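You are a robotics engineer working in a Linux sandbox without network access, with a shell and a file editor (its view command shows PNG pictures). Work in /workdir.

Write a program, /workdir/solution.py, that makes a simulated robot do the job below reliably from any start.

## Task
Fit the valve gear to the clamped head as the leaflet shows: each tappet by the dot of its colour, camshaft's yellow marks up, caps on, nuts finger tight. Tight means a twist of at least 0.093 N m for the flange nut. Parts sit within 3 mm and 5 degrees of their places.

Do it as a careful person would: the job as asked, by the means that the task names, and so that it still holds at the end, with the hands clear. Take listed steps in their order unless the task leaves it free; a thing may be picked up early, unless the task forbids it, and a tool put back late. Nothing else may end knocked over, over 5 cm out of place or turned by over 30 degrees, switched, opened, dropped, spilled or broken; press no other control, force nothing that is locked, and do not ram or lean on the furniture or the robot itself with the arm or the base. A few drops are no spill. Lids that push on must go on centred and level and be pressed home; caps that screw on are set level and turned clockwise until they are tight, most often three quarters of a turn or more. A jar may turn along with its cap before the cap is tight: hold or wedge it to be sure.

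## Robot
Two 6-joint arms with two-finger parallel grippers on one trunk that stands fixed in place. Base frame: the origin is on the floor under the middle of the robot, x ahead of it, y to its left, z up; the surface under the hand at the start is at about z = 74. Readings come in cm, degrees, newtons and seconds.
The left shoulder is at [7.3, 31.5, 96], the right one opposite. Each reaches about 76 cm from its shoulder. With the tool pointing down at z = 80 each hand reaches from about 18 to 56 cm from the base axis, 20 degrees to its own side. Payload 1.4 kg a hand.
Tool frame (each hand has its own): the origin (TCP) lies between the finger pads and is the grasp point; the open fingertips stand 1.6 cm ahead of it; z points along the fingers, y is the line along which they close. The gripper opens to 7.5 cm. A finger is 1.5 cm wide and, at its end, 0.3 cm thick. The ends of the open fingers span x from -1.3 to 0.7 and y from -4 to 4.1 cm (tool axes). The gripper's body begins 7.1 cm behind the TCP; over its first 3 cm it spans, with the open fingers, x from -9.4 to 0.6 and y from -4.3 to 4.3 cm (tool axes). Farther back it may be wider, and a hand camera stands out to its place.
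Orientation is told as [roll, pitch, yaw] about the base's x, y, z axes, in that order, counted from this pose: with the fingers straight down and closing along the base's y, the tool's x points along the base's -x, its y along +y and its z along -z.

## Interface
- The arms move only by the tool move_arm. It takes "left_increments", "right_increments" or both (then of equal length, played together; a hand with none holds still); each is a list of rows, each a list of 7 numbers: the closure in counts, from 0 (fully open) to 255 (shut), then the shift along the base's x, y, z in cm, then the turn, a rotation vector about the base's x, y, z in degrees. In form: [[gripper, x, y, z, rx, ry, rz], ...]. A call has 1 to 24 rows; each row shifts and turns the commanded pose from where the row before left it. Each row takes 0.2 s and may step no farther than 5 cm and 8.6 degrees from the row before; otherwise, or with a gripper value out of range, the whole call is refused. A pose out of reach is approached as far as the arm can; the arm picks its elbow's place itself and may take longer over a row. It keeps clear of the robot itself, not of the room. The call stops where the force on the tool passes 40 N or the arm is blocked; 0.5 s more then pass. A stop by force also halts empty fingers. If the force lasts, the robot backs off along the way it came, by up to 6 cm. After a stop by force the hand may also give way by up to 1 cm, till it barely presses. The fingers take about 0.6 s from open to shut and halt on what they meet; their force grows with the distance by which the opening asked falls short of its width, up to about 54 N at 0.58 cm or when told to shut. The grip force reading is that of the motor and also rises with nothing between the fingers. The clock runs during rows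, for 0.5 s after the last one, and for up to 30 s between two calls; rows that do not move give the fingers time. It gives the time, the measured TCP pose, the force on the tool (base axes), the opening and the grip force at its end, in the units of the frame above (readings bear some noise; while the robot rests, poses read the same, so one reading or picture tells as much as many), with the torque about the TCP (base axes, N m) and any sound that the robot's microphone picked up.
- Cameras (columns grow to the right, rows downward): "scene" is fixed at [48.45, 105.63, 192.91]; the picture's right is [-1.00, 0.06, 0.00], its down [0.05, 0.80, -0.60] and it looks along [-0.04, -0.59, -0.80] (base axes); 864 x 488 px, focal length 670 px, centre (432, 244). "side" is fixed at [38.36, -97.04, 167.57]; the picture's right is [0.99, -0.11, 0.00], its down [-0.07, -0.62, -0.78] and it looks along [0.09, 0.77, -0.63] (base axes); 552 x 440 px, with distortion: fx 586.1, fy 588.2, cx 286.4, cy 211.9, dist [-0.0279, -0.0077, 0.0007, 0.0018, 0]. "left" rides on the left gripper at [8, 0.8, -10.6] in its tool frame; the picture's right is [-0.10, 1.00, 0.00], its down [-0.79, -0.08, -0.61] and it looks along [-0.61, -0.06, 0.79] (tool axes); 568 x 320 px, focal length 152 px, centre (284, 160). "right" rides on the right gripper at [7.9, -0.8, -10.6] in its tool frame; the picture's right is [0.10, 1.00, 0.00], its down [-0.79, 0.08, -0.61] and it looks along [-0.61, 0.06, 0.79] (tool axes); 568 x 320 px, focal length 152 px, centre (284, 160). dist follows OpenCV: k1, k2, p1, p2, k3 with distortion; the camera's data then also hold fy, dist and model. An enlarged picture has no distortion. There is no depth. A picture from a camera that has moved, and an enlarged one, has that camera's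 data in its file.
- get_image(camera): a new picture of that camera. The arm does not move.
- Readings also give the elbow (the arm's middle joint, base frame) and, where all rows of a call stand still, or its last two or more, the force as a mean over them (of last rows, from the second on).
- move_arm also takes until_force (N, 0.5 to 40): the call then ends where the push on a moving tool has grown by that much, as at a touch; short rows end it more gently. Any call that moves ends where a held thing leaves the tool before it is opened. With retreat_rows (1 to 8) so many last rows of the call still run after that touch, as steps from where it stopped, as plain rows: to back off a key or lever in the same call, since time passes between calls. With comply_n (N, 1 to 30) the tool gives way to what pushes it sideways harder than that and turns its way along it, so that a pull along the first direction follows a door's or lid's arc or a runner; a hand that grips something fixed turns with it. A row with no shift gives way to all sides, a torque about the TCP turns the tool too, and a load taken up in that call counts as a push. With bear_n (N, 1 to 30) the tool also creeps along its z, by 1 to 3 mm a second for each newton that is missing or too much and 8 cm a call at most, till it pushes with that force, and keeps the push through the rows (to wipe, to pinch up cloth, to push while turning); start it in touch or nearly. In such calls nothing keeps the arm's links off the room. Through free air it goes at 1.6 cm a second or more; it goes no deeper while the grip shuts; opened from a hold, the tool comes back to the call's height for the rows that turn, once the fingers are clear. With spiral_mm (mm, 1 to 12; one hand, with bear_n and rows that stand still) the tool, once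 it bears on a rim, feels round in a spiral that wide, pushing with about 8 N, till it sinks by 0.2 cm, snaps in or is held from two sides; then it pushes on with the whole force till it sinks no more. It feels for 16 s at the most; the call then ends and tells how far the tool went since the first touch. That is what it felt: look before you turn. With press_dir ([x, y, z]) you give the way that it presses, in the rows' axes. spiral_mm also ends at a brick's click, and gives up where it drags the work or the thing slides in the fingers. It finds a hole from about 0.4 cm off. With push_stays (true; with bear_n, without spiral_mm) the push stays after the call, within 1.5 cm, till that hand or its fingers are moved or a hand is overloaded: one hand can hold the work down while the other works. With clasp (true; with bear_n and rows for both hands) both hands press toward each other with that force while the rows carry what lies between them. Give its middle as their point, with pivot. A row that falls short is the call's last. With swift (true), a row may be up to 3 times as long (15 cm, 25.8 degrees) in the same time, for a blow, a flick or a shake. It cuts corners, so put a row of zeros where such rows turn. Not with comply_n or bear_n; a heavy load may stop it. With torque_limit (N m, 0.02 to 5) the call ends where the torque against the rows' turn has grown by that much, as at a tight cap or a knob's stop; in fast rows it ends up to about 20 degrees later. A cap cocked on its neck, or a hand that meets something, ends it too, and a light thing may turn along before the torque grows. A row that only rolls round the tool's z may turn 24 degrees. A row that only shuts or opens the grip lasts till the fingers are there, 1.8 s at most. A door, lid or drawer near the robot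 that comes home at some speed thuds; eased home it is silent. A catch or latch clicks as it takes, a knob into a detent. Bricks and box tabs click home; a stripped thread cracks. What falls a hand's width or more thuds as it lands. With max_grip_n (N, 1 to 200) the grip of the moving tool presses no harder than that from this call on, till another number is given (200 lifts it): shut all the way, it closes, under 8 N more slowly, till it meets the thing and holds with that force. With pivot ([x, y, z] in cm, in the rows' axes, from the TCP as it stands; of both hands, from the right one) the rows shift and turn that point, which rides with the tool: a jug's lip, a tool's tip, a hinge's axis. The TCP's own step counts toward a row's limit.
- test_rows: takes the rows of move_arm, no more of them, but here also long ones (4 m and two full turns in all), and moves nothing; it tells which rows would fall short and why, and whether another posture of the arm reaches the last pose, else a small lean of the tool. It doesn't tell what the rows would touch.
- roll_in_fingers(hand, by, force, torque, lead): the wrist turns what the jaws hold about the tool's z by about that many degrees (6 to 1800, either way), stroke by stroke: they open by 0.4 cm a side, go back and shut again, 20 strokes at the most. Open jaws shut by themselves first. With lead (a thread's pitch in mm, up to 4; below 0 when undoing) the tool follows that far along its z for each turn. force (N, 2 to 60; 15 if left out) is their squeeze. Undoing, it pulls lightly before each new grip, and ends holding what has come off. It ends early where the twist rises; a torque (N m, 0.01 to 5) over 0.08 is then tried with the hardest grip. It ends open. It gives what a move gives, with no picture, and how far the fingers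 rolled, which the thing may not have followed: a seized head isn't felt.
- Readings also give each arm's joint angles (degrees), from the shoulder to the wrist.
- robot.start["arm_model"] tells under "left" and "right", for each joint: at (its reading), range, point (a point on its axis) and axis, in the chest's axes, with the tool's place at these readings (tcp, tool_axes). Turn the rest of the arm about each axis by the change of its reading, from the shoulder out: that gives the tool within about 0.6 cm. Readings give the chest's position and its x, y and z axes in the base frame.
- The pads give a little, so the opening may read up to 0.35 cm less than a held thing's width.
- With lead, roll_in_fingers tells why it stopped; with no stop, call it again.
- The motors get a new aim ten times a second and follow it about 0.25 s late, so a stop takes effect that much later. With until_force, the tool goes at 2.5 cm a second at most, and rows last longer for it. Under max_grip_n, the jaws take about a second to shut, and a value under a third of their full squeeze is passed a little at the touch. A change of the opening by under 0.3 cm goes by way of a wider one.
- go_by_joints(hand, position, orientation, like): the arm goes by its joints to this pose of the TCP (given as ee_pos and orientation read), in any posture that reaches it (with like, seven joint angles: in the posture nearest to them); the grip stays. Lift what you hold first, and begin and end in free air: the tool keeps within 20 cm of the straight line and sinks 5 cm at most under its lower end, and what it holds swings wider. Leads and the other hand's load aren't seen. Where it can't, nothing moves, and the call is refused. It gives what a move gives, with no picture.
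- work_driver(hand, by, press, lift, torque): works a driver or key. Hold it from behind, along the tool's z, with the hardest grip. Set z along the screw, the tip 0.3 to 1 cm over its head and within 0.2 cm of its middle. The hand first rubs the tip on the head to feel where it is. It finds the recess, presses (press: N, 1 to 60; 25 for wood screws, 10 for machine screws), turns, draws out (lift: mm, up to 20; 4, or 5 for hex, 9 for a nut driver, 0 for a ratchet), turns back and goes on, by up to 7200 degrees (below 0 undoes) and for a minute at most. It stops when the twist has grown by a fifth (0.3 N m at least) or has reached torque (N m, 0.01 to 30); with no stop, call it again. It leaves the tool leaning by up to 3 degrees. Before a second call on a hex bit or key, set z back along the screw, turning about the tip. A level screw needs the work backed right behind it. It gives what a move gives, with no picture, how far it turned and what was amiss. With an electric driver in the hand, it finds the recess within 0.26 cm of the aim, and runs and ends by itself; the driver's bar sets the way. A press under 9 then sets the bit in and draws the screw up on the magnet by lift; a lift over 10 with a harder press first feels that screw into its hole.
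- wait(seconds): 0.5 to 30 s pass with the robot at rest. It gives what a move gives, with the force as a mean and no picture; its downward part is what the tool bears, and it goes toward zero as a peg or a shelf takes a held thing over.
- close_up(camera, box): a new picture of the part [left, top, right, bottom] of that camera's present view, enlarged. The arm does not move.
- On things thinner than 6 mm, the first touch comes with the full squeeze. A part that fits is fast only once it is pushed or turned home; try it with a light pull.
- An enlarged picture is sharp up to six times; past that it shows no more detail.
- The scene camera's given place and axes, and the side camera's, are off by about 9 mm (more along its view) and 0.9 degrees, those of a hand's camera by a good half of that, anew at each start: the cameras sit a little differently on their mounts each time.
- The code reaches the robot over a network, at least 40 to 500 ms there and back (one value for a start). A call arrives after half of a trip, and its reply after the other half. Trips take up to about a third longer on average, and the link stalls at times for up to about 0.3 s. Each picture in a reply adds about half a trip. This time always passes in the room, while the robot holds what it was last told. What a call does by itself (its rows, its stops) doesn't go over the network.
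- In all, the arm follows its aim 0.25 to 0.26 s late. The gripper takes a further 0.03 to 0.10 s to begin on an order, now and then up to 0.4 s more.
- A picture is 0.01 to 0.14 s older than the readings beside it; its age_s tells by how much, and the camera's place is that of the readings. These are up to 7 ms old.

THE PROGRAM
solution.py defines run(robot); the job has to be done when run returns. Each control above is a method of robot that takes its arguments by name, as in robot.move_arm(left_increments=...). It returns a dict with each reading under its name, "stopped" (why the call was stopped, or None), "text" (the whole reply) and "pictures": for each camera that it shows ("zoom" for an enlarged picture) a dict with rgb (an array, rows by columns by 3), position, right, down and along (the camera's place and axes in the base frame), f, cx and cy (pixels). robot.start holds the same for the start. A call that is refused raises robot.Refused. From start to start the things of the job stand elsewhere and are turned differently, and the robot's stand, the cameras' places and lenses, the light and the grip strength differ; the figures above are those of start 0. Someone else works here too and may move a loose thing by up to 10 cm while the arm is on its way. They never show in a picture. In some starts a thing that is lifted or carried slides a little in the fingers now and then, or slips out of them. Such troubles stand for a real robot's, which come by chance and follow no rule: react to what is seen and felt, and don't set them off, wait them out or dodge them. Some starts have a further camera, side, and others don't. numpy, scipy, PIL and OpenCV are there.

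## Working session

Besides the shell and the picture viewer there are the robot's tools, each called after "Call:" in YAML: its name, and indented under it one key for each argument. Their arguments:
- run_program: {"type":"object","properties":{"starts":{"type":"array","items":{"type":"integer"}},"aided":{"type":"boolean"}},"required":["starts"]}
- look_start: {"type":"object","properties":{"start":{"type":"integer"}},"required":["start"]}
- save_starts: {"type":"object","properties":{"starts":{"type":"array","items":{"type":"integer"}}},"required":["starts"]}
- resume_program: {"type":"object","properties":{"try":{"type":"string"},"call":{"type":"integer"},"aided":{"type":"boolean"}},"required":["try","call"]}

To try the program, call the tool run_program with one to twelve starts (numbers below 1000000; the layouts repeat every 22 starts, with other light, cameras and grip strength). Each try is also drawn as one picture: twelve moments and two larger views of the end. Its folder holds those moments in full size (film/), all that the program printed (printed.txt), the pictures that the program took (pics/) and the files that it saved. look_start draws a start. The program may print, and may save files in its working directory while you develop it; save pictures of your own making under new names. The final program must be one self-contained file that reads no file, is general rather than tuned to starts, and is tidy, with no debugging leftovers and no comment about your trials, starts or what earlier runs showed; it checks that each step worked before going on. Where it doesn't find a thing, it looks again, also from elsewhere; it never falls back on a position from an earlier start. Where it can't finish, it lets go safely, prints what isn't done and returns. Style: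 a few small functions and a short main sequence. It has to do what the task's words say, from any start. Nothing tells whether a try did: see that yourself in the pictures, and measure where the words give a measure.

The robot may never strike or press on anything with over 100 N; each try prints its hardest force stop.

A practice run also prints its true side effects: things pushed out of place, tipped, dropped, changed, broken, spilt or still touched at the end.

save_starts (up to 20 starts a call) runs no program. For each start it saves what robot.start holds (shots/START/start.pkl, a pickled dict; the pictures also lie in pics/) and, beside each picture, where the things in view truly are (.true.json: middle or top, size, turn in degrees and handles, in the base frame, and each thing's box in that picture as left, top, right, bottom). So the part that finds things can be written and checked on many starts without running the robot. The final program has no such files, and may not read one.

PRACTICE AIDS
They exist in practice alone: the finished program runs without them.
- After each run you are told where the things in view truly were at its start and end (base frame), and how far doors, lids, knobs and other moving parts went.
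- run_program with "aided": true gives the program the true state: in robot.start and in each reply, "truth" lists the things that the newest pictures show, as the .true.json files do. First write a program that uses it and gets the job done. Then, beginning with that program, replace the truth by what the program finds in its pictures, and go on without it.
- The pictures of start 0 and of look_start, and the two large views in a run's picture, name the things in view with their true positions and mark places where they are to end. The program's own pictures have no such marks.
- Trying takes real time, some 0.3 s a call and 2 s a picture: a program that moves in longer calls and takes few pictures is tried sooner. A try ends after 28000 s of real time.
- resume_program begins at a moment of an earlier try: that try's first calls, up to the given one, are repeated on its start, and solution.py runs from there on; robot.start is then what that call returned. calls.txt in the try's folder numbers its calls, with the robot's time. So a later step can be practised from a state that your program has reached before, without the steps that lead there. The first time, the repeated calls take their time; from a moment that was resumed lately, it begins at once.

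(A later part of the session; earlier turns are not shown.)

```bash
cd /workdir; cat src/g_bench.py
```

```text
# ---------------------------------------------------------------- the bench and what is on it

PARKED = {side: pose((25, y, 100), turn(-12 * Y)) @ DOWN for side, y in (("left", 52), ("right", -52))}
TILES, TILE = pose(combinations((-14, 14), (-24, 24, -48, 48, 0), [0])), block((-15, 15), (-14, 14), (0, 2))
STRIPS, STRIP = pose(combinations([-19], (0, -27, 27), [0])), block((-9, 7), (-33, 33), (0, 6))


class Part:
    def __init__(self, kind, frame):
        self.kind, self.frame, self.fitted = kind, frame, False

    @property
    def lie(self):
        return self.kind.stance(self.frame)[0]


class Bench:
    """The arms, the fixed cameras, and all that is known of the things round them."""

    def __init__(self, robot):
        self.robot, self.arms = robot, [Arm(robot, side) for side in SHOULDERS]
        self.head, self.leaflet, self.lenses = np.zeros(3), pose(10 * X), {}
        self.parts, self.phantoms, self.last_seen, self.changed = [], [], STRIPS[0], True

    def things(self, *but):
        """The shapes and frames of all that stands round the hands, but for these parts."""
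        return ([(HEAD, np.eye(4)), (REST, pose(REST_MIDDLE)), (LEAFLET_STAND, self.leaflet), (TRUNK, pose(-self.head))]
                + [(part.kind.shape, part.frame) for part in self.parts if part not in but])

    def loose(self, kind):
        return [part for part in self.parts if part.kind is kind and not part.fitted]

    def forget(self, part):
        self.parts.remove(part)
        heading = np.degrees(np.arctan2(-part.frame[0, 1], part.frame[1, 1]))
        self.last_seen, self.changed = pose(part.frame[:3, 3] * (1, 1, 0), turn(heading * Z)), True

    # ---- moving about

    def travel(self, arm, goal, staying=()):
        """Takes the hand and what it holds to this frame, with the other arm out of the way unless it is to stay."""
        for other in self.arms:
            if other not in (*arm.team, *staying):
                self.park(other)
        self.take(arm, goal)

    def take(self, arm, goal):
        points = hand_points(round(arm.opening, 1))
        if arm.part:
            points = np.vstack([points, carry(arm.held, arm.part.kind.shape.points[::7])])
        route = level_route(arm, goal) if arm.team[1:] else route_to(arm, goal, points, self.things(arm.part))
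        if route is None:
            raise Mishap("there was no free way")
        arm.parked = False
        if not arm.follow(route, 2 if arm.part else 4, rest=3):
            raise Mishap(arm.stopped)

    def park(self, arm):
        if not arm.parked:
            self.take(arm, pose(-self.head) @ PARKED[arm.side])
            arm.parked = True

    def go_and_see(self, arm, target, swing, height):
        """Takes the hand to where its camera sees the target. Tells whether it could."""
        for tool in vantages(arm, target, swing, height):
            if room_around(carry(tool, hand_points(FULL_OPENING)), self.things()) > 2:
                with suppress(Mishap):
                    self.travel(arm, tool)
                    return arm.set_opening(FULL_OPENING)
        return False

    # ---- setting up

    def locate_head(self):
        """Parks the arms and makes the head the world's origin."""
        for arm in self.arms:
            arm.move(raised(arm.tool, BENCH_IN_BASE + 27 - arm.tool[2, 3]), PARKED[arm.side], pace=4)
        head = find_head([View(picture) for picture in self.robot.start["pictures"].values()])
        if head is None:
            head = find_head([View(self.robot.get_image(camera=name)["pictures"][name]) for name in self.robot.start["pictures"]])
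        if head is None:
            raise Mishap("the head wasn't found")
        self.head = head
        for arm in self.arms:
            arm.stand, arm.parked = pose(-head) @ arm.stand, True

    def fixed_view(self, name, points, screens=((HEAD, np.eye(4)),)):
        view = close_up(self.robot, name, self.lenses[name], points)
        view.frame, view.screens = self.lenses[name].frame, list(screens)
        return view

    def place_cameras(self):
        """Places the fixed cameras by the deck, and returns their views of it."""
        views = []
        for name in self.robot.start["pictures"].keys() - SHOULDERS.keys():
            self.lenses[name] = lens = View(self.robot.start["pictures"][name])
            lens.frame = pose(-self.head) @ lens.frame
            view = self.fixed_view(name, block((-10, 10), (-24, 24), [DECK]))
            if place_view(view, 4):
                lens.frame = view.frame
                views.append(view)
            else:
                del self.lenses[name]
        return views

    def calibrate(self, arm):
        """Teaches an arm where its fingers and the head truly are, and returns its views of the deck."""
        if not any(arm.find_fingers() > 0.6 for _ in range(2)):
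            raise Mishap(f"the {arm.side} camera didn't show its fingers")
        views, side = [], np.sign(SHOULDERS[arm.side][1])
        for y, swing, height in ((8, 0, 25), (12, -35, 22), (12, 35, 22), (16, -70, 20), (0, 0, 21), (14, 0, 19), (4, 20, 24)):
            if len(views) < 5 and self.go_and_see(arm, np.array([0, side * y, DECK]), side * swing, height):
                view = arm.sight_deck([(HEAD, np.eye(4))], max(6 / 2.5 ** len(views), 0.6))
                views += [view] if view else []
        if len(views) < 2:
            raise Mishap(f"the {arm.side} camera didn't find the deck")
        return views

    def set_up(self):
        """Gets to know the head, the arms and the leaflet. Returns the kind of tappet that each dot asks for."""
        self.locate_head()
        behind = block((8, 45), (-33, 33), (0, 27))
        decks = self.place_cameras()
        leaflets = [self.fixed_view(name, behind) for name in self.lenses]
        for arm in self.arms:
            decks += self.calibrate(arm)
            leaflets.append(arm.look(behind, [(HEAD, np.eye(4))]))
        self.leaflet = find_leaflet(leaflets)
        shades = np.ma.median(np.ma.masked_invalid([dot_shades(view) for view in decks]), axis=0)
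        if shades.mask.any() or (shades < 0.65).sum() != BLACK.count:
            raise Mishap("the dots couldn't be read")
        return [BLACK if shade < 0.65 else SILVER for shade in shades]

    # ---- looking for the parts

    def lookouts(self, places):
        """Each of these frames with a function that takes pictures there: first the fixed cameras, then the hands from more and more sides."""
        for name, lens in sorted(self.lenses.items()):
            for place in places:
                if lens.holds(lens.project(place[:3, 3]), -20):
                    for arm in self.arms:
                        self.park(arm)
                    yield partial(self.fixed_view, name), place
        for swing, nearness, place in product((0, -50, 50), (0, 1), places):
            arm = sorted(self.arms, key=lambda arm: gap(arm.stand, place)[0])[nearness]
            if self.go_and_see(arm, place[:3, 3] + Z, swing, 27):
                yield arm.look, place

    def look_for_camshaft(self):
        """Looks where a part was last seen, and all along the front of the head."""
        for look, place in self.lookouts([self.last_seen, *STRIPS]):
            frame = find_camshaft(look(carry(place, STRIP), [thing for thing in self.things() if thing[0] is not REST]), place)
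            if frame is not None:
                self.parts.append(Part(SHAFT, frame))
                return

    def look_for_small_parts(self):
        """Looks over the bench, nearest to where a part was last seen first, till none is missing."""
        for look, place in self.lookouts(TILES[np.argsort(gap(TILES, self.last_seen)[0])]):
            for kind, frame in spot_parts(look, carry(place, TILE), self.things()):
                if all(np.hypot(*gap(frame, phantom)) > 3 for phantom in self.phantoms):
                    self.parts.append(Part(kind, frame))
            if not set(self.missing()) - {SHAFT}:
                return

    def missing(self):
        return [kind for kind in KINDS if sum(part.kind is kind for part in self.parts) < kind.count]

    def survey(self, kind):
        """Looks for the missing parts, if one has just gone missing or none of this kind is at hand."""
        if not self.loose(kind) and not self.changed:
            self.phantoms = []
        if self.changed or not self.loose(kind):
            if SHAFT in self.missing():
                self.look_for_camshaft()
            if set(self.missing()) - {SHAFT}:
                self.look_for_small_parts()
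        self.changed = False
        if not self.loose(kind):
            raise Mishap("none was found")


# ---------------------------------------------------------------- choosing hands, holds and stopovers

HOVER = 3.8
EASY, HOP = 6.0, 4.0
STROKES = {60: 2.5, 120: 0.6, 180: 0.0}  # what it costs to screw a nut on in strokes of so many degrees


class Seat:
    """The place where a part is to end. Its landmark is a shape with its frame that can be seen right there."""

    def __init__(self, kind, position, landmark=None):
        self.kind, self.frame, self.landmark = kind, pose(position), landmark
        self.name = f"{kind.name} at x = {position[0]:g}, y = {position[1]:g}"


def stopovers(kind):
    """The frames at which a part can be put down on its way."""
    if kind is SHAFT:
        places = [(*REST_MIDDLE[:2], ON_REST, end, roll) for end in (0, 180) for roll in range(0, 360, 15)]
        places += [(x, side * y, 2, end, roll) for x, y in ((-23, 25), (-11, 32)) for side in (-1, 1)
                   for end in (0, 180) for roll in range(0, 360, 90)]
        return np.array([pose(place[:3], turn(place[3] * Z) @ turn(place[4] * Y)) for place in places])
    places = np.vstack([block((-20, -11, -2), (-37, -29, 29, 37), [0]), block([-23], (-18, -6, 6, 18), [0]),
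                        block((-17, -12), (-18, 18), [0]), block(REST_MIDDLE[:1], (-4, 4), [REST_PLATE])])
    on_deck = pose(block([-4.1 if kind.shape is TAPPET else -4.6], (-13, -6, 6, 13), [DECK]), turn(90 * Z))
    return np.vstack([(pose(places)[:, None] @ yaws((0, 45, 90, 135) if kind is CAPS else [0])).reshape(-1, 4, 4), on_deck])


@lru_cache
def tumbles(kind, lie):
    """How a fallen part can be turned about a quarter nearer to upright: its frames then, holds, and the costs by both."""
    lying = kind.lies[lie]
    along, facing, tilt, aside, depth = combinations((-2.6, 2.6) if kind is CAPS else [0], (0, 180), spread(55, 5),
                                                     (-0.5, -0.1, 0.3), (0.3, 0.6, 0.9)).T
    middles = carry(lying, np.outer(along, X) + 0.55 * kind.height * Z) * (1, 0, 1)
    holds = inv(lying) @ pose(middles) @ yaws(facing) @ pinches(tilt, aside, depth)
    angles = np.array([angle for angle in np.r_[-90:-60:5, 90:60:-5] if kind.stance(turned(angle * Y) @ lying)[0] == (lie > 1)])
    ends = stood(turned(np.outer(angles, Y)) @ lying, kind.shape)
    wobbles = (90 - np.abs(angles)) * carry(ends, kind.shape.points)[..., 2].max(1) ** 2 / 140
    costs = wobbles[:, None] ** 2 + 0.5 / depth + 4 * (aside + 0.1) ** 2
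    for tools in (lying @ holds, ends[:, None] @ holds):
        room = room_around(carry(tools, hand_points(kind.span)), [])
        costs = costs + (angle_between(tools[..., :3, 2], -Z) / 50) ** 4 + 0.3 / np.maximum(room, 1e-3)
    handy = costs.min(0) < costs.min() + EASY
    return ends, holds[handy], costs[:, handy]


class Errand:
    """Finds the easiest way to bring a part to the seat. Whim blurs the costs, so that other ways get their turn."""

    def __init__(self, bench, seat, whim):
        self.bench, self.seat, self.kind, self.whim = bench, seat, seat.kind, whim
        loose = bench.loose(seat.kind)
        upright = [part for part in loose if not part.lie]
        self.parts = [part for part in upright if gap(part.frame, seat.frame)[0] < 3.5] or upright or loose[:1]
        self.around = bench.things(*self.parts[:len(self.parts) == 1])

    def blurred(self, costs):
        return costs + self.whim * np.random.random(np.shape(costs))

    def at_place(self, arm, frame, holds, obstacles):
        """The costs of taking or leaving a part that stands free at this frame, with each of these holds."""
        costs = strain(arm, frame @ holds, self.kind.span, HOVER, obstacles, frame[..., :3, 3] + 0.5 * Z, backed)
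        return costs + self.kind.weight * (angle_between((frame @ holds)[..., :3, 2], -Z) / 100) ** 2

    def at_seat(self, arm, holds):
        """The costs, by way and hold, of fitting a part, and for each way the length of a stroke and the part's frame."""
        kind, seat = self.kind, self.seat
        frames = seat.frame @ (yaws(np.arange(0, 360, 10)) if kind is NUTS else kind.turns)
        costs = strain(arm, raised(frames, kind.let_go)[:, None] @ holds, kind.width + kind.ease, kind.mouth + 3 - kind.let_go,
                       self.bench.things(*self.parts), carry(seat.frame, (kind.mouth + 0.5) * Z))
        if kind.shape is TAPPET:  # a hand that leans far sees little of the deck
            costs += (angle_between(holds[:, :3, 2], -Z) / 35) ** 4
        if kind is not NUTS:
            return costs, list(product([0], frames))
        swept = [np.max([np.roll(costs, k, 0) for k in range(arc // 10 + 1)], 0) + extra for arc, extra in STROKES.items()]
        return np.vstack(swept), list(product(STROKES, frames))

    def with_both_hands(self, frame):
        """The cost of taking the camshaft by two lobes from this frame straight to its seat, and the arms' holds."""
        if self.kind is not SHAFT or angle_between(frame[:3, 1], Y) > 20:
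            return np.inf, {}
        arms, costs, ys = self.bench.arms, [], []
        for arm, holds in zip(arms, LOBE_HOLDS):
            costs.append(self.blurred(sum(
                strain(arm, end @ holds, LOBE_WIDTH + PLAY, BEARING + SHAFT.mouth + 3 - end[2, 3], self.around, end[:3, 3] + 3 * Z)
                for end in (frame, self.seat.frame))))
            ys.append(with_wrist(frame @ holds, arm.joints_at(frame @ holds), hand_points(LOBE_WIDTH))[..., 1])
        crowding = np.maximum(3 - (ys[0].min(1)[:, None] - ys[1].max(1)), 0)
        left, right = np.unravel_index((costs[0][:, None] + costs[1] + crowding).argmin(), crowding.shape)
        return (max(costs[0][left], costs[1][right]) + crowding[left, right] + 1,
                dict(zip(arms, (LOBE_HOLDS[0][left], LOBE_HOLDS[1][right]))))

    @cached_property
    def direct(self):
        """The costs, by arm and hold, of going straight to the seat."""
        costs = [self.at_seat(arm, self.kind.holds[:self.kind.firm])[0].min(0) for arm in self.bench.arms]
        return np.pad(costs, ((0, 0), (0, len(self.kind.holds) - self.kind.firm)), constant_values=np.inf)

    @cached_property
    def spots(self):
        """The stopovers that are free."""
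        points = self.kind.shape.points[::5]
        return np.array([spot for spot in stopovers(self.kind) if room_around(carry(spot, points) + Z / 2, self.around[2:]) > 0.4])

    @cached_property
    def onward(self):
        """The cost of going on from each free stopover, and the least cost of going on by arm and hold."""
        holds = self.kind.turns[::len(self.kind.turns) // 10 + 1, None] @ self.kind.holds
        stops = np.array([[self.at_place(arm, spot, holds, self.around).min(0) for arm in self.bench.arms] for spot in self.spots])
        with_hold, two_handed = self.direct, [self.with_both_hands(spot)[0] for spot in self.spots]
        for _ in range(3):
            from_spot = np.minimum((stops + with_hold).min((1, 2)), two_handed) + HOP
            with_hold = np.minimum(with_hold, (stops + from_spot[:, None, None]).min(0))
        return from_spot, with_hold

    @lru_cache(maxsize=4)
    def places(self, lie):
        """The frames at which a part can be left with this lie, and the cost of going on from each."""
        if not lie:
            return self.spots, self.onward[0]
        places = np.unique([spot[:3, 3] for spot in self.spots if spot[2, 3] == 0 and abs(spot[1, 3]) > 20], axis=0)
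        frames = np.vstack(pose(places)[:, None] @ yaws(np.arange(0, 360, 30))) @ self.kind.lies[lie]
        _, holds, costs = tumbles(self.kind, lie)
        holds = holds[np.argsort(costs.min(0))[:24:3]]
        return frames, np.min([self.at_place(arm, frames[:, None], holds, self.around).min(1) for arm in self.bench.arms], 0) + HOP

    def best_place(self, arm, lie, hold, highest=np.inf):
        """The cost and frame of the best stopover for a part that is to have this lie, with the tool at this frame on it."""
        frames, from_there = self.places(lie)
        frames, from_there = frames[:, None] @ self.kind.ways(lie), np.minimum(from_there, 99) + BARRED * (frames[:, 2, 3] > highest)
        costs = self.blurred(self.at_place(arm, frames, hold, self.around) + from_there[:, None])
        return costs.min(), np.vstack(frames)[costs.argmin()]

    def askew_grip(self, arm, part):
        """Searches the leaning, twisted and shallow holds on a small part. Returns the least cost and its hold."""
        lying, period = self.kind.lies[part.lie], min(360 / len(self.kind.ways(part.lie)), 180)
        length, width, height = np.ptp(carry(lying, self.kind.shape.points), axis=0)
        rolls = part.lie == 1 and self.kind is not CAPS

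        def twist(yaw):
            return (yaw + period / 2) % period - period / 2

        def holds(yaw, lean, overlap, along, tilt, aside):
            middle = pose(height / (1 + rolls) * Z) @ yaws(yaw - twist(yaw)) @ pose(np.outer(along, X)) @ yaws(twist(yaw))
            rim = pose(np.outer(np.sign(lean) * width / 2 * (not rolls), Y))
            return inv(lying) @ middle @ rim @ turned(np.outer(lean, X)) @ inv(rim) @ pose(-np.outer(overlap, Z)) @ pinches(tilt, aside, 0)

        def costs(tries):
            """Of the barred holds, those within easier reach count as nearer to a good one."""
            yaw, lean, overlap, along = tries[:4]
            strains = np.minimum(self.at_place(arm, part.frame, holds(*tries), self.bench.things()), 4 * BARRED)
            wrists = carry(inv(arm.stand) @ part.frame @ holds(*tries), [(-CRANK, 0, -HAND - WRIST)])[:, 0]
            strains *= 1 + (strains >= BARRED) * norm(wrists, axis=1) / 30
            return (strains + (lean / 10) ** 2 + (twist(yaw) / 20) ** 2 + (twist(yaw) / 30) ** 6 + 1 / overlap ** 2
                    + (length < 4) * (30 * along / width) ** 2)

        slide = 3.3 if length > 4 else width / 8
        searches = [differential_evolution(costs, [(-180, 180), (-lean, lean), (0.3, 0.55 * height), (-slide, slide), (-25, 65), (-0.45, 0.4)],
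                                           maxiter=70, popsize=35, tol=0, atol=0.1, vectorized=True, updating="deferred", polish=False)
                    for lean in (1, 40)]
        best = min(searches, key=lambda search: search.fun)
        return best.fun, holds(*best.x[:, None])[0]

    def askew_grips(self, extra):
        """The choices of taking each part with each arm in an askew hold."""
        grips = [(part, arm, *self.askew_grip(arm, part)) for part, arm in product(self.parts, self.bench.arms)]
        return [(self.blurred(cost) + extra, part, {arm: hold}, False, None) for part, arm, cost, hold in grips]

    def upright_grips(self):
        """The choices of taking a part that stands upright."""
        kind, arms, holds = self.kind, self.bench.arms, self.kind.turns[:, None] @ self.kind.holds
        costs = np.array([[self.at_place(arm, part.frame, holds, self.bench.things(part)) for arm in arms] for part in self.parts])
        cost, grips = self.with_both_hands(self.parts[0].frame)
        choices = [(cost, self.parts[0], grips, True, None)]
        easy = min(cost, (costs + self.direct[:, None]).min()) < EASY
        costs = self.blurred(costs + (self.direct if easy else self.onward[1])[:, None])
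        part, arm, way, hold = np.unravel_index(costs.argmin(), costs.shape)
        choices.append((costs.min(), self.parts[part], {arms[arm]: holds[way, hold]}, hold < kind.firm, None))
        return choices

    def tumbling_grips(self):
        """The choices of taking the fallen part and turning it a quarter nearer to upright."""
        kind, part, choices = self.kind, self.parts[0], []
        (ends, holds, extras), ways = tumbles(kind, part.lie), kind.ways(part.lie)
        for arm in self.bench.arms:
            picks = self.at_place(arm, part.frame, ways[:, None] @ holds, self.around)
            for end, hold in zip(*np.unravel_index(np.argsort(self.blurred(extras + picks.min(0)), axis=None)[:8], extras.shape)):
                way, tipped = ways[picks[:, hold].argmin()], inv(kind.settled(ends[end])) @ ends[end]
                cost, frame = self.best_place(arm, int(part.lie > 1), tipped @ holds[hold], DECK - 1)
                cost += extras[end, hold] - extras.min() + picks[:, hold].min()
                choices.append((cost, part, {arm: way @ holds[hold]}, False, frame @ tipped @ inv(way)))
        return choices

    def first_grip(self):
        """The part to begin with, the tool's frame on it for each arm that takes it, whether that hold is firm,
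        and for a part that is to be turned over the frame at which it is let go."""
        fallen = self.parts[0].lie > 0
        choices = self.tumbling_grips() if fallen else self.upright_grips()
        if self.kind is not SHAFT and min(choice[0] for choice in choices) > (2 + fallen) * EASY + HOP:
            choices += self.askew_grips(self.onward[0].min() + 3 * EASY * fallen)
        cost, *choice = min(choices, key=lambda choice: choice[0])
        if cost >= BARRED:
            for part in self.parts:
                self.bench.forget(part)
            raise Mishap("no hand could reach one")
        return choice

    def way_to_seat(self, arm):
        """The length of a stroke and the frame in which the held part is best fitted, or None if it can't be so."""
        costs, ways = self.at_seat(arm, inv(arm.held)[None])
        return ways[self.blurred(costs).argmin()] if costs.min() < BARRED else None

    def best_stopover(self, arm):
        cost, frame = self.best_place(arm, arm.part.lie, inv(arm.held))
        if cost >= BARRED:
            raise Mishap("there was no place to put it down")
        return frame
```

```bash
cd /workdir; cat src/h_job.py
```

```text
# ---------------------------------------------------------------- taking and leaving parts

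def measure(bench, arm, part, reach):
    """Corrects a loose part's frame by a look from where the hand is. Tells whether the part was in sight.

    A look that reaches far also checks how the part lies, and is followed by a wider one if it finds nothing.
    """
    kind = part.kind
    view = arm.look(kind.shape.box(part.frame, reach + 0.8), bench.things(part))
    if view.shows(carry(part.frame, kind.shape.points)).mean() < 0.3:
        return False
    if kind is SHAFT:
        steps = combinations(*[spread(reach, 0.28)] * 2, [0], [0], spread(30 * reach, 10), spread(2 * reach, 1))
        frame, match = fit_shape([(view, CAMSHAFT)], part.frame, [0.5, 0.5, 0.3, 1, 5, 2], steps=steps, cell=0.2)
    else:
        evidence, frame, match = fit_loose(view, kind, part.frame, reach, 24 * reach)
        if reach >= 1 and match > 0.2:
            ground = carry(frame, kind.shape.points)[:, 2].min()
            rivals = fit_lies(view, kind, view.project(carry(frame, 0.6 * kind.height * Z)), ground)
            _, frame, match = max([(FAVOUR * evidence, frame, match)] + [fit for fit in rivals if fit[2] > match - 0.05],
                                  key=lambda fit: fit[0])
        frame = kind.nearest(kind.settled(frame), part.frame)
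    if match > GOOD_MATCH - 0.07 * part.lie:
        part.frame = frame
        return True
    if 1 <= reach < 2:
        return measure(bench, arm, part, 2.0)
    bench.forget(part)
    bench.phantoms.append(part.frame)
    raise Mishap("it wasn't where it had been seen")


def measure_from_afar(bench, arm, part):
    """Tries to measure a part that is hidden from the hand that comes for it."""
    for swing in (0, -40, 40):
        if bench.go_and_see(arm, part.frame[:3, 3], swing, 24):
            arm.sight_deck(bench.things())
            if measure(bench, arm, part, 1.0):
                return


def gripping(arm, firm):
    """Whether the team's fingers stand as wide as they should on the part."""
    return all(-0.35 < mate.opening - mate.width < 0.04 if firm else 0.6 * mate.width < mate.opening < mate.width + 1
               for mate in arm.team)


def check_grip(arm, firm):
    if not gripping(arm, firm):
        raise Mishap("it slipped")


def refit(bench, arm):
    """Checks the grip, and looks at how the part sits in the fingers."""
    check_grip(arm, True)
    shape = arm.part.kind.shape
    sights = [(mate.look(shape.box(arm.tool @ arm.held, 1.3), bench.things(arm.part)), shape) for mate in arm.team]
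    guess, pivot = arm.tool @ arm.held, arm.tool @ pose(BITE)
    slides = combinations(spread(0.75, 0.15), [0], spread(0.9, 0.15), [0], spread(18, 1.5 if shape is CAMSHAFT else 6), [0])
    (frame, match), (slid, slid_match) = (
        fit_shape(sights, guess, slack, pivot, steps, 0.1)
        for slack, steps in (([0.1, 0.03, 0.1, 2, 2, 1], None), ([0.4, 0.03, 0.4, 2, 8, 1], slides)))
    if max(match, slid_match) < GOOD_MATCH - 0.1:
        raise Mishap("it had shifted in the fingers")
    for mate in arm.team:
        mate.held = inv(mate.tool) @ (slid if slid_match > match + 0.05 else frame)


def reach_for(bench, arm, part, grip, staying):
    """Brings the open fingers round the part, with the tool at this frame on it."""
    if hidden((backed(part.frame @ grip, HOVER) @ arm.mount)[:3, 3], [part.frame[:3, 3] + Z], bench.things(part))[0]:
        measure_from_afar(bench, arm, part)
    arm.set_opening(arm.width + PLAY)
    bench.travel(arm, backed(part.frame @ grip, HOVER), staying)
    arm.sight_deck(bench.things())
    measure(bench, arm, part, 1.0)
    if strain(arm, part.frame @ grip, arm.width + PLAY - 0.2, 0, bench.things(part), part.frame[:3, 3]) > 1.5 * BARRED:
        raise Mishap("it stood differently from how it had seemed")
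    arm.move(backed(part.frame @ grip, 1.9))
    measure(bench, arm, part, 0.28)
    arm.glide(part.frame @ grip, 0.12, backed)


def pick(bench, part, grips, firm):
    """Grips the part with one hand or both and lifts it. Returns the arm that leads."""
    team = []
    for arm, grip in grips.items():
        arm.width = LOBE_WIDTH if len(grips) > 1 else part.kind.width
        reach_for(bench, arm, part, grip, team)
        team.append(arm)
    for arm, grip in grips.items():
        arm.team, arm.part, arm.held = sorted(team, key=lambda mate: mate is not arm), part, inv(arm.tool) @ part.frame
        arm.held[1, 3] = inv(grip)[1, 3]
    arm.set_opening(0)
    if not gripping(arm, firm):
        if arm.opening > 0.5 * arm.width:
            open_and_leave(arm, PLAY)
        raise Mishap("the fingers didn't close on it properly")
    for mate in team:
        mate.load = part.kind.weight / len(team)
    arm.move((raised if firm else backed)(arm.tool, HOVER), pace=0.8)
    check_grip(arm, firm)
    return arm


def open_and_leave(arm, ease):
    """Opens the fingers by so much round the part and draws back."""
    arm.set_opening(max(arm.width, arm.opening) + ease)
    for mate in arm.team:
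        mate.team, mate.part, mate.load = [mate], None, 0
        mate.move(backed(mate.tool, 1.5), backed(mate.tool, HOVER), pace=0.8)


def let_go(arm, ease):
    """Takes the load off the hand and leaves the part, which then counts as standing where it is."""
    arm.move(arm.tool, push=-arm.load * Z)
    arm.part.frame = arm.tool @ arm.held
    open_and_leave(arm, ease)


def put_down(bench, arm, frame):
    part, tool = arm.part, frame @ inv(arm.held)
    bench.travel(arm, raised(tool, HOVER))
    part.frame = arm.tool @ arm.held
    arm.sight_deck(bench.things())
    check_grip(arm, False)
    arm.glide(raised(tool, 1.5 if arm.load else 0.5), 0.25)
    arm.move(raised(tool, -0.1), pace=0.3, push=0 * Z)
    arm.move(tool, push=-(arm.load + 2) * Z)
    let_go(arm, PLAY)
    frame = pose(np.r_[part.frame[:2, 3], frame[2, 3]], frame)
    part.frame = frame if part.kind is SHAFT else part.kind.settled(frame)


# ---------------------------------------------------------------- fitting parts

PITCH, NUT_ON_STUD = 0.125, 0.7


def take_bearings(bench, arm, seat):
    """Corrects the arm's model by a look at the deck or, where that is hidden, at the seat's landmark."""
    if arm.part:
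        arm.part.frame = arm.tool @ arm.held
    if all([mate.sight_deck(bench.things()) for mate in arm.team]) or not seat.landmark:
        return
    shape, frame = seat.landmark
    view = arm.look(shape.box(frame, 1), [thing for thing in bench.things()[1:] if shape is PEDESTAL or thing[0] is not CAP])
    steps = combinations(*[spread(0.4, 0.1)] * 2, [0], [0], [0], [0])
    seen, match = fit_shape([(view, shape)], frame, [0.2, 0.2, 0.1, 0.2, 0.2, 0.3], steps=steps, cell=0.1)
    if match > GOOD_MATCH:
        view.frame = frame @ inv(seen) @ view.frame
        arm.learn(view)


def height_over(arm, frame):
    return (arm.tool @ arm.held - frame)[2, 3]


def set_in(bench, arm, seat, frame, low):
    """Lines the held part up over the frame and lowers it to the height low, trying again where it catches."""
    kind, surely_in = seat.kind, low + (0.17 if seat.kind is NUTS else 0.45)
    aside = 0.35 * Y * np.sign(min(frame[1, 3] - np.array(PEDESTALS), key=abs)) * (kind.shape is TAPPET)

    def tool_at(height, offset=0 * Z):
        return pose(height * Z + offset) @ frame @ inv(arm.held)

    bench.travel(arm, tool_at(kind.mouth + 3, aside))
    take_bearings(bench, arm, seat)
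    refit(bench, arm)
    arm.glide(tool_at(kind.mouth + 0.9, aside), 0.3)
    for attempt in range(4):
        take_bearings(bench, arm, seat)
        refit(bench, arm)
        arm.glide(tool_at(kind.mouth + 0.2), 0.07)
        arm.move(tool_at(max(kind.mouth - 0.7, low)), pace=0.15, push=0 * Z)
        arm.move(tool_at(low), pace=0.3, push=0 * Z)
        if kind is NUTS or kind is not SHAFT and height_over(arm, frame) > surely_in:
            arm.move(tool_at(low), push=-3 * Z)
        if attempt and kind is not SHAFT and height_over(arm, frame) > surely_in:
            arm.feel_round()
        if height_over(arm, frame) < surely_in + 0.08 * bool(attempt):
            return
        arm.move(raised(arm.tool, 0.5), pace=0.5, push=0 * Z)
        arm.move(tool_at(kind.mouth + 0.9), pace=0.5)
    raise Mishap("it wouldn't go in")


def look_at_fit(bench, arm, seat, part):
    """Corrects the frame of a part on its seat by a look. Returns its height over the seat."""
    take_bearings(bench, arm, seat)
    kind, swivel = seat.kind, 30 * (seat.kind is NUTS)
    guess = pose(seat.frame[:3, 3], turn(turn_of(part.frame)[2] * Z))
    view = arm.look(kind.shape.box(raised(guess, 0.7), 1.3), bench.things(part))
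    steps = combinations(*[spread(0.12, 0.12)] * 2, np.arange(-0.1, kind.mouth + 0.1, 0.07), [0], [0], spread(swivel, 6))
    frame, match = fit_shape([(view, kind.shape)], guess, [0.08, 0.08, 0.5, 2, 2, swivel], steps=steps, cell=0.08)
    if match < (0.65 if kind is NUTS else 0.4):
        return np.inf
    part.frame = frame
    return (frame - seat.frame)[2, 3]


def press_home(bench, arm, seat, part):
    """Presses on the middle of a part with the shut fingers. Returns the height over its seat that they felt."""
    pokes = holds_at(seat.kind.height)
    pokes[:, 0, 3] -= [np.average(tip[:, 0], weights=np.exp(-tip[:, 2] / 0.1)) for tip in carry(pokes, FINGERTIP)]
    tools = ((seat.frame @ yaws(np.arange(0, 360, 10)))[:, None] @ pokes).reshape(-1, 4, 4)
    costs = strain(arm, tools, 0, HOVER, bench.things(part), carry(seat.frame, HOVER * Z)) + gap(arm.tool, tools)[1] / 45
    tool = tools[costs.argmin()]
    arm.set_opening(0)
    bench.travel(arm, raised(tool, HOVER))
    take_bearings(bench, arm, seat)
    arm.glide(raised(tool, (part.frame - seat.frame)[2, 3] + 0.4), 0.2)
    arm.move(tool, pace=0.3, push=0 * Z)
    arm.move(tool, push=-6 * Z, rest=4)
    height = (arm.tool - tool)[2, 3]
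    arm.move(arm.tool, push=0 * Z)
    arm.move(raised(tool, HOVER))
    return height


def screw_on(bench, arm, seat, frame, arc):
    """Turns the nut that sits on its stud in strokes of this arc, till it is so tight that it forces the fingers apart."""
    part, height = arm.part, NUT_ON_STUD
    grip = inv(arm.held)

    def tools_at(angles):
        return raised(frame, height) @ yaws(-np.array(angles, float)) @ grip

    for stroke in range(9 * 360 // arc):
        narrowest, push = arm.opening, -3 * Z * (height > 0.45)
        for angles in np.split(np.arange(10, arc + 1, 10), arc // 20 if height < 0.12 + PITCH * arc / 360 else 1):
            height = max(height - PITCH * 10 * len(angles) / 360, 0)
            arm.move(*tools_at(angles), push=push)
            narrowest = min(narrowest, arm.opening)
            if arm.opening > narrowest + 0.045 and height < 0.3:
                return let_go(arm, PLAY)
        if push.any():
            arm.move(arm.tool, push=0 * Z)
        part.frame, arm.part = raised(frame, height), None
        arm.set_opening(NUTS.span)
        arm.move(*tools_at(range(arc - 10, -1, -10)))
        if (stroke + 1) * arc % 360 == 0:
            seen = look_at_fit(bench, arm, seat, part)
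            height = np.clip(seen, 0, 1) if seen < np.inf else height
        arm.move(*tools_at([0]))
        arm.set_opening(0)
        arm.part = part
        check_grip(arm, False)
    raise Mishap("it wouldn't tighten")


def fit_nut(bench, arm, seat, arc, frame):
    """Screws the held nut onto its stud, and checks that it didn't bind on the way down."""
    part = arm.part
    set_in(bench, arm, seat, frame, NUT_ON_STUD - 0.1)
    screw_on(bench, arm, seat, frame, arc)
    if 0.5 < look_at_fit(bench, arm, seat, part) < np.inf:
        raise Mishap("it bound before it was down")


def fit_other(bench, arm, seat, frame):
    """Sets the held part in as deep as the fingers have room, presses it home, and checks by feel and by sight."""
    kind, part = seat.kind, arm.part
    lows = np.linspace(0, kind.let_go, 8)
    rooms = room_around(carry(raised(frame, lows) @ inv(arm.held), hand_points(arm.width + kind.ease)), bench.things(part))
    set_in(bench, arm, seat, frame, lows[np.minimum(rooms, 0.2).argmax()])
    let_go(arm, kind.ease)
    felt = press_home(bench, arm, seat, part)
    seen = look_at_fit(bench, arm, seat, part)
    if felt < -0.5:
        bench.forget(part)
        raise Mishap("it wasn't on its seat")
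    if min(felt, seen) > 0.25:
        raise Mishap("it didn't sit down")


def fit(bench, arm, seat, arc, frame):
    part = arm.part
    if seat.kind is NUTS:
        fit_nut(bench, arm, seat, arc, frame)
    else:
        fit_other(bench, arm, seat, frame)
    part.frame, part.fitted = pose(seat.frame[:3, 3], turn(turn_of(part.frame)[2] * Z)), True


# ---------------------------------------------------------------- the job

def set_down_here(arm):
    """Lowers a hand till what it holds bears on something, and lets go."""
    height = np.inf
    while 2.5 < arm.tool[2, 3] < height - 0.4:
        height = arm.tool[2, 3]
        arm.move(raised(arm.tool, -1), push=0 * Z)
    let_go(arm, PLAY)


def recover(bench, seat):
    """Frees the hands after a mishap: what they still hold is put down, what they have lost is forgotten."""
    for arm in bench.arms:
        if arm.part and any(mate.opening < 0.5 * mate.width for mate in arm.team):
            arm.part.frame = arm.tool @ arm.held
            bench.forget(arm.part)
            for mate in arm.team:
                mate.team = [mate]
                if mate.opening > 0.5 * mate.width:
                    set_down_here(mate)
                mate.part, mate.load = None, 0
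    for arm in bench.arms:
        if arm.tool[2, 3] < 18:
            arm.move((raised if arm.part else backed)(arm.tool, HOVER))
        if arm.part:
            put_down(bench, arm, pose(REST_MIDDLE + ON_REST * Z) if arm.team[1:] else Errand(bench, seat, 2).best_stopover(arm))


def next_step(bench, seat, errand):
    """Rights a fallen part, or takes one to a stopover or to the seat. Tells whether it sits there."""
    part, grips, firm, turned_over = errand.first_grip()
    arm = pick(bench, part, grips, firm)
    way = (0, seat.frame) if arm.team[1:] else firm and errand.way_to_seat(arm)
    if way:
        fit(bench, arm, seat, *way)
    else:
        put_down(bench, arm, errand.best_stopover(arm) if turned_over is None else turned_over)
    return part.fitted


def fill(bench, seat):
    """Brings a part to the seat, step by step and through mishaps. Tells whether it sits there."""
    mishaps, shaken = 0, False
    for _ in range(20):
        try:
            if shaken:
                recover(bench, seat)
            shaken = False
            bench.survey(seat.kind)
            if next_step(bench, seat, Errand(bench, seat, min(mishaps, 4))):
                return True
        except (Mishap, bench.robot.Refused) as mishap:
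            print(f"{seat.name}: {mishap}")
            mishaps, shaken = mishaps + 1, True
    with suppress(Mishap):
        recover(bench, seat)
    return False


def seats_in_order(dots):
    """The seats in the leaflet's order: black tappets, silver tappets, camshaft, caps, nuts."""
    bearings = [pose((0, y, BEARING)) for y in PEDESTALS]
    return ([Seat(kind, (0, y, TAPPET_SEAT)) for kind in (BLACK, SILVER) for y, dot in zip(BORES, dots) if dot is kind]
            + [Seat(SHAFT, (0, 0, BEARING))]
            + [Seat(CAPS, bearing[:3, 3], (PEDESTAL, bearing)) for bearing in bearings]
            + [Seat(NUTS, carry(bearing, (x, 0, CAPS.height)), (CAPPED, bearing)) for bearing in bearings for x in (STUD_X, -STUD_X)])


def run(robot):
    bench = Bench(robot)
    try:
        seats = seats_in_order(bench.set_up())
    except Mishap as mishap:
        print(f"Nothing is done: {mishap}.")
        return
    while seats and fill(bench, seats[0]):
        seats.pop(0)
    for arm in bench.arms:
        with suppress(Mishap):
            if arm.part:
                set_down_here(arm)
            bench.park(arm)
    print("Not done: " + "; ".join(seat.name for seat in seats) if seats else "The valve gear is fitted.")
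```

```bash
cd /workdir; for s in 33 3 14; do echo "== $s"; cat runs/042_start$s/printed.txt | head -40 | cut -c1-220; ls runs/042_start$s; done; cat x8.py
```

```text
== 33
96 cap at x = 0, y = 0: it stood differently from how it had seemed
146 cap at x = 0, y = 0: it stood differently from how it had seemed
147 cap at x = 0, y = 0: no hand could reach one
272 cap at x = 0, y = 0: none was found
398 cap at x = 0, y = 0: none was found
525 cap at x = 0, y = 0: none was found
653 cap at x = 0, y = 0: none was found
777 cap at x = 0, y = 0: none was found
905 cap at x = 0, y = 0: none was found
1029 cap at x = 0, y = 0: none was found
1155 cap at x = 0, y = 0: none was found
1281 cap at x = 0, y = 0: none was found
1409 cap at x = 0, y = 0: none was found
1533 cap at x = 0, y = 0: none was found
1659 cap at x = 0, y = 0: none was found
1783 cap at x = 0, y = 0: none was found
1911 cap at x = 0, y = 0: none was found
2039 cap at x = 0, y = 0: none was found
2163 cap at x = 0, y = 0: none was found
2163 False
calls.txt
film
film.png
keep
log.txt
pics
printed.txt
solution.py
== 3
117 camshaft at x = 0, y = 0: dropped
142 camshaft at x = 0, y = 0: stopped in row 9 (left hand): the arm was blocked; the commanded pose is now the measured one
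144 camshaft at x = 0, y = 0: stopped in row 7 (left hand): the arm was blocked; the commanded pose is now the measured one
146 camshaft at x = 0, y = 0: stopped in row 7 (left hand): the arm was blocked; the commanded pose is now the measured one
148 camshaft at x = 0, y = 0: stopped in row 7 (left hand): the arm was blocked; the commanded pose is now the measured one
150 camshaft at x = 0, y = 0: stopped in row 7 (left hand): the arm was blocked; the commanded pose is now the measured one
152 camshaft at x = 0, y = 0: stopped in row 8 (left hand): the arm was blocked; the commanded pose is now the measured one
154 camshaft at x = 0, y = 0: stopped in row 7 (left hand): the arm was blocked; the commanded pose is now the measured one
156 camshaft at x = 0, y = 0: stopped in row 7 (left hand): the arm was blocked; the commanded pose is now the measured one
158 camshaft at x = 0, y = 0: stopped in row 7 (left hand): the arm was blocked; the commanded pose is now the measured one
160 camshaft at x = 0, y = 0: stopped in row 7 (left hand): the arm was blocked; the commanded pose is now the measured one
162 camshaft at x = 0, y = 0: stopped in row 7 (left hand): the arm was blocked; the commanded pose is now the measured one
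164 camshaft at x = 0, y = 0: stopped in row 7 (left hand): the arm was blocked; the commanded pose is now the measured one
166 camshaft at x = 0, y = 0: stopped in row 5 (left hand): the arm was blocked; the commanded pose is now the measured one
168 camshaft at x = 0, y = 0: stopped in row 7 (left hand): the arm was blocked; the commanded pose is now the measured one
170 camshaft at x = 0, y = 0: stopped in row 7 (left hand): the arm was blocked; the commanded pose is now the measured one
172 camshaft at x = 0, y = 0: stopped in row 7 (left hand): the arm was blocked; the commanded pose is now the measured one
174 camshaft at x = 0, y = 0: stopped in row 8 (left hand): the arm was blocked; the commanded pose is now the measured one
176 camshaft at x = 0, y = 0: stopped in row 7 (left hand): the arm was blocked; the commanded pose is now the measured one
178 camshaft at x = 0, y = 0: stopped in row 7 (left hand): the arm was blocked; the commanded pose is now the measured one
180 False
calls.txt
film
film.png
keep
log.txt
pics
printed.txt
solution.py
== 14
133 camshaft at x = 0, y = 0: dropped
215 camshaft at x = 0, y = 0: none was found
297 camshaft at x = 0, y = 0: none was found
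379 camshaft at x = 0, y = 0: none was found
461 camshaft at x = 0, y = 0: none was found
543 camshaft at x = 0, y = 0: none was found
625 camshaft at x = 0, y = 0: none was found
707 camshaft at x = 0, y = 0: none was found
789 camshaft at x = 0, y = 0: none was found
871 camshaft at x = 0, y = 0: none was found
953 camshaft at x = 0, y = 0: none was found
1035 camshaft at x = 0, y = 0: none was found
1117 camshaft at x = 0, y = 0: none was found
1199 camshaft at x = 0, y = 0: none was found
1281 camshaft at x = 0, y = 0: none was found
1363 camshaft at x = 0, y = 0: none was found
1445 camshaft at x = 0, y = 0: none was found
1527 camshaft at x = 0, y = 0: none was found
1609 camshaft at x = 0, y = 0: none was found
1691 camshaft at x = 0, y = 0: none was found
1691 False
calls.txt
film
film.png
keep
log.txt
pics
printed.txt
solution.py
def main(robot):
    bench=Bench(robot);seats=seats_in_order(bench.set_up());bench.survey(CAPS)
    caps=bench.loose(CAPS)
    far=[p for p in caps if p.frame[0,3]>17 and abs(p.frame[1,3]+31.5)<2]
    if far and abs(bench.head[1]+20)<2.5:
        for p in caps:
            if p is not far[0]: p.fitted=True
        print(fill(bench,seats[9]));return
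    rng=np.random.default_rng(int(abs(bench.head[0])*1e4));take=Bench.take;left=[1]
    def dropping(b,arm,goal):
        if not(arm.part and left): return take(b,arm,goal)
        left.pop();play=arm.play
        def cut(aims,**how):
            del arm.play
            n=max(int(rng.uniform(.05,.75)*aims.shape[1]),1);play(aims[:,:n],**how)
            log('DROP at',n,'of',aims.shape[1],step_of(arm.tool@arm.held),'team',len(arm.team))
            who=arm.team[rng.integers(len(arm.team))]
            who.closure=100;play([[a.aim] for a in arm.team]);play([[a.aim] for a in arm.team])
            who.opening=0;arm.stopped='dropped';return False
        arm.play=cut;take(b,arm,goal)
    Bench.take=dropping
    print(fill(bench,seats[8]))
    for a in bench.arms: bench.park(a)
```

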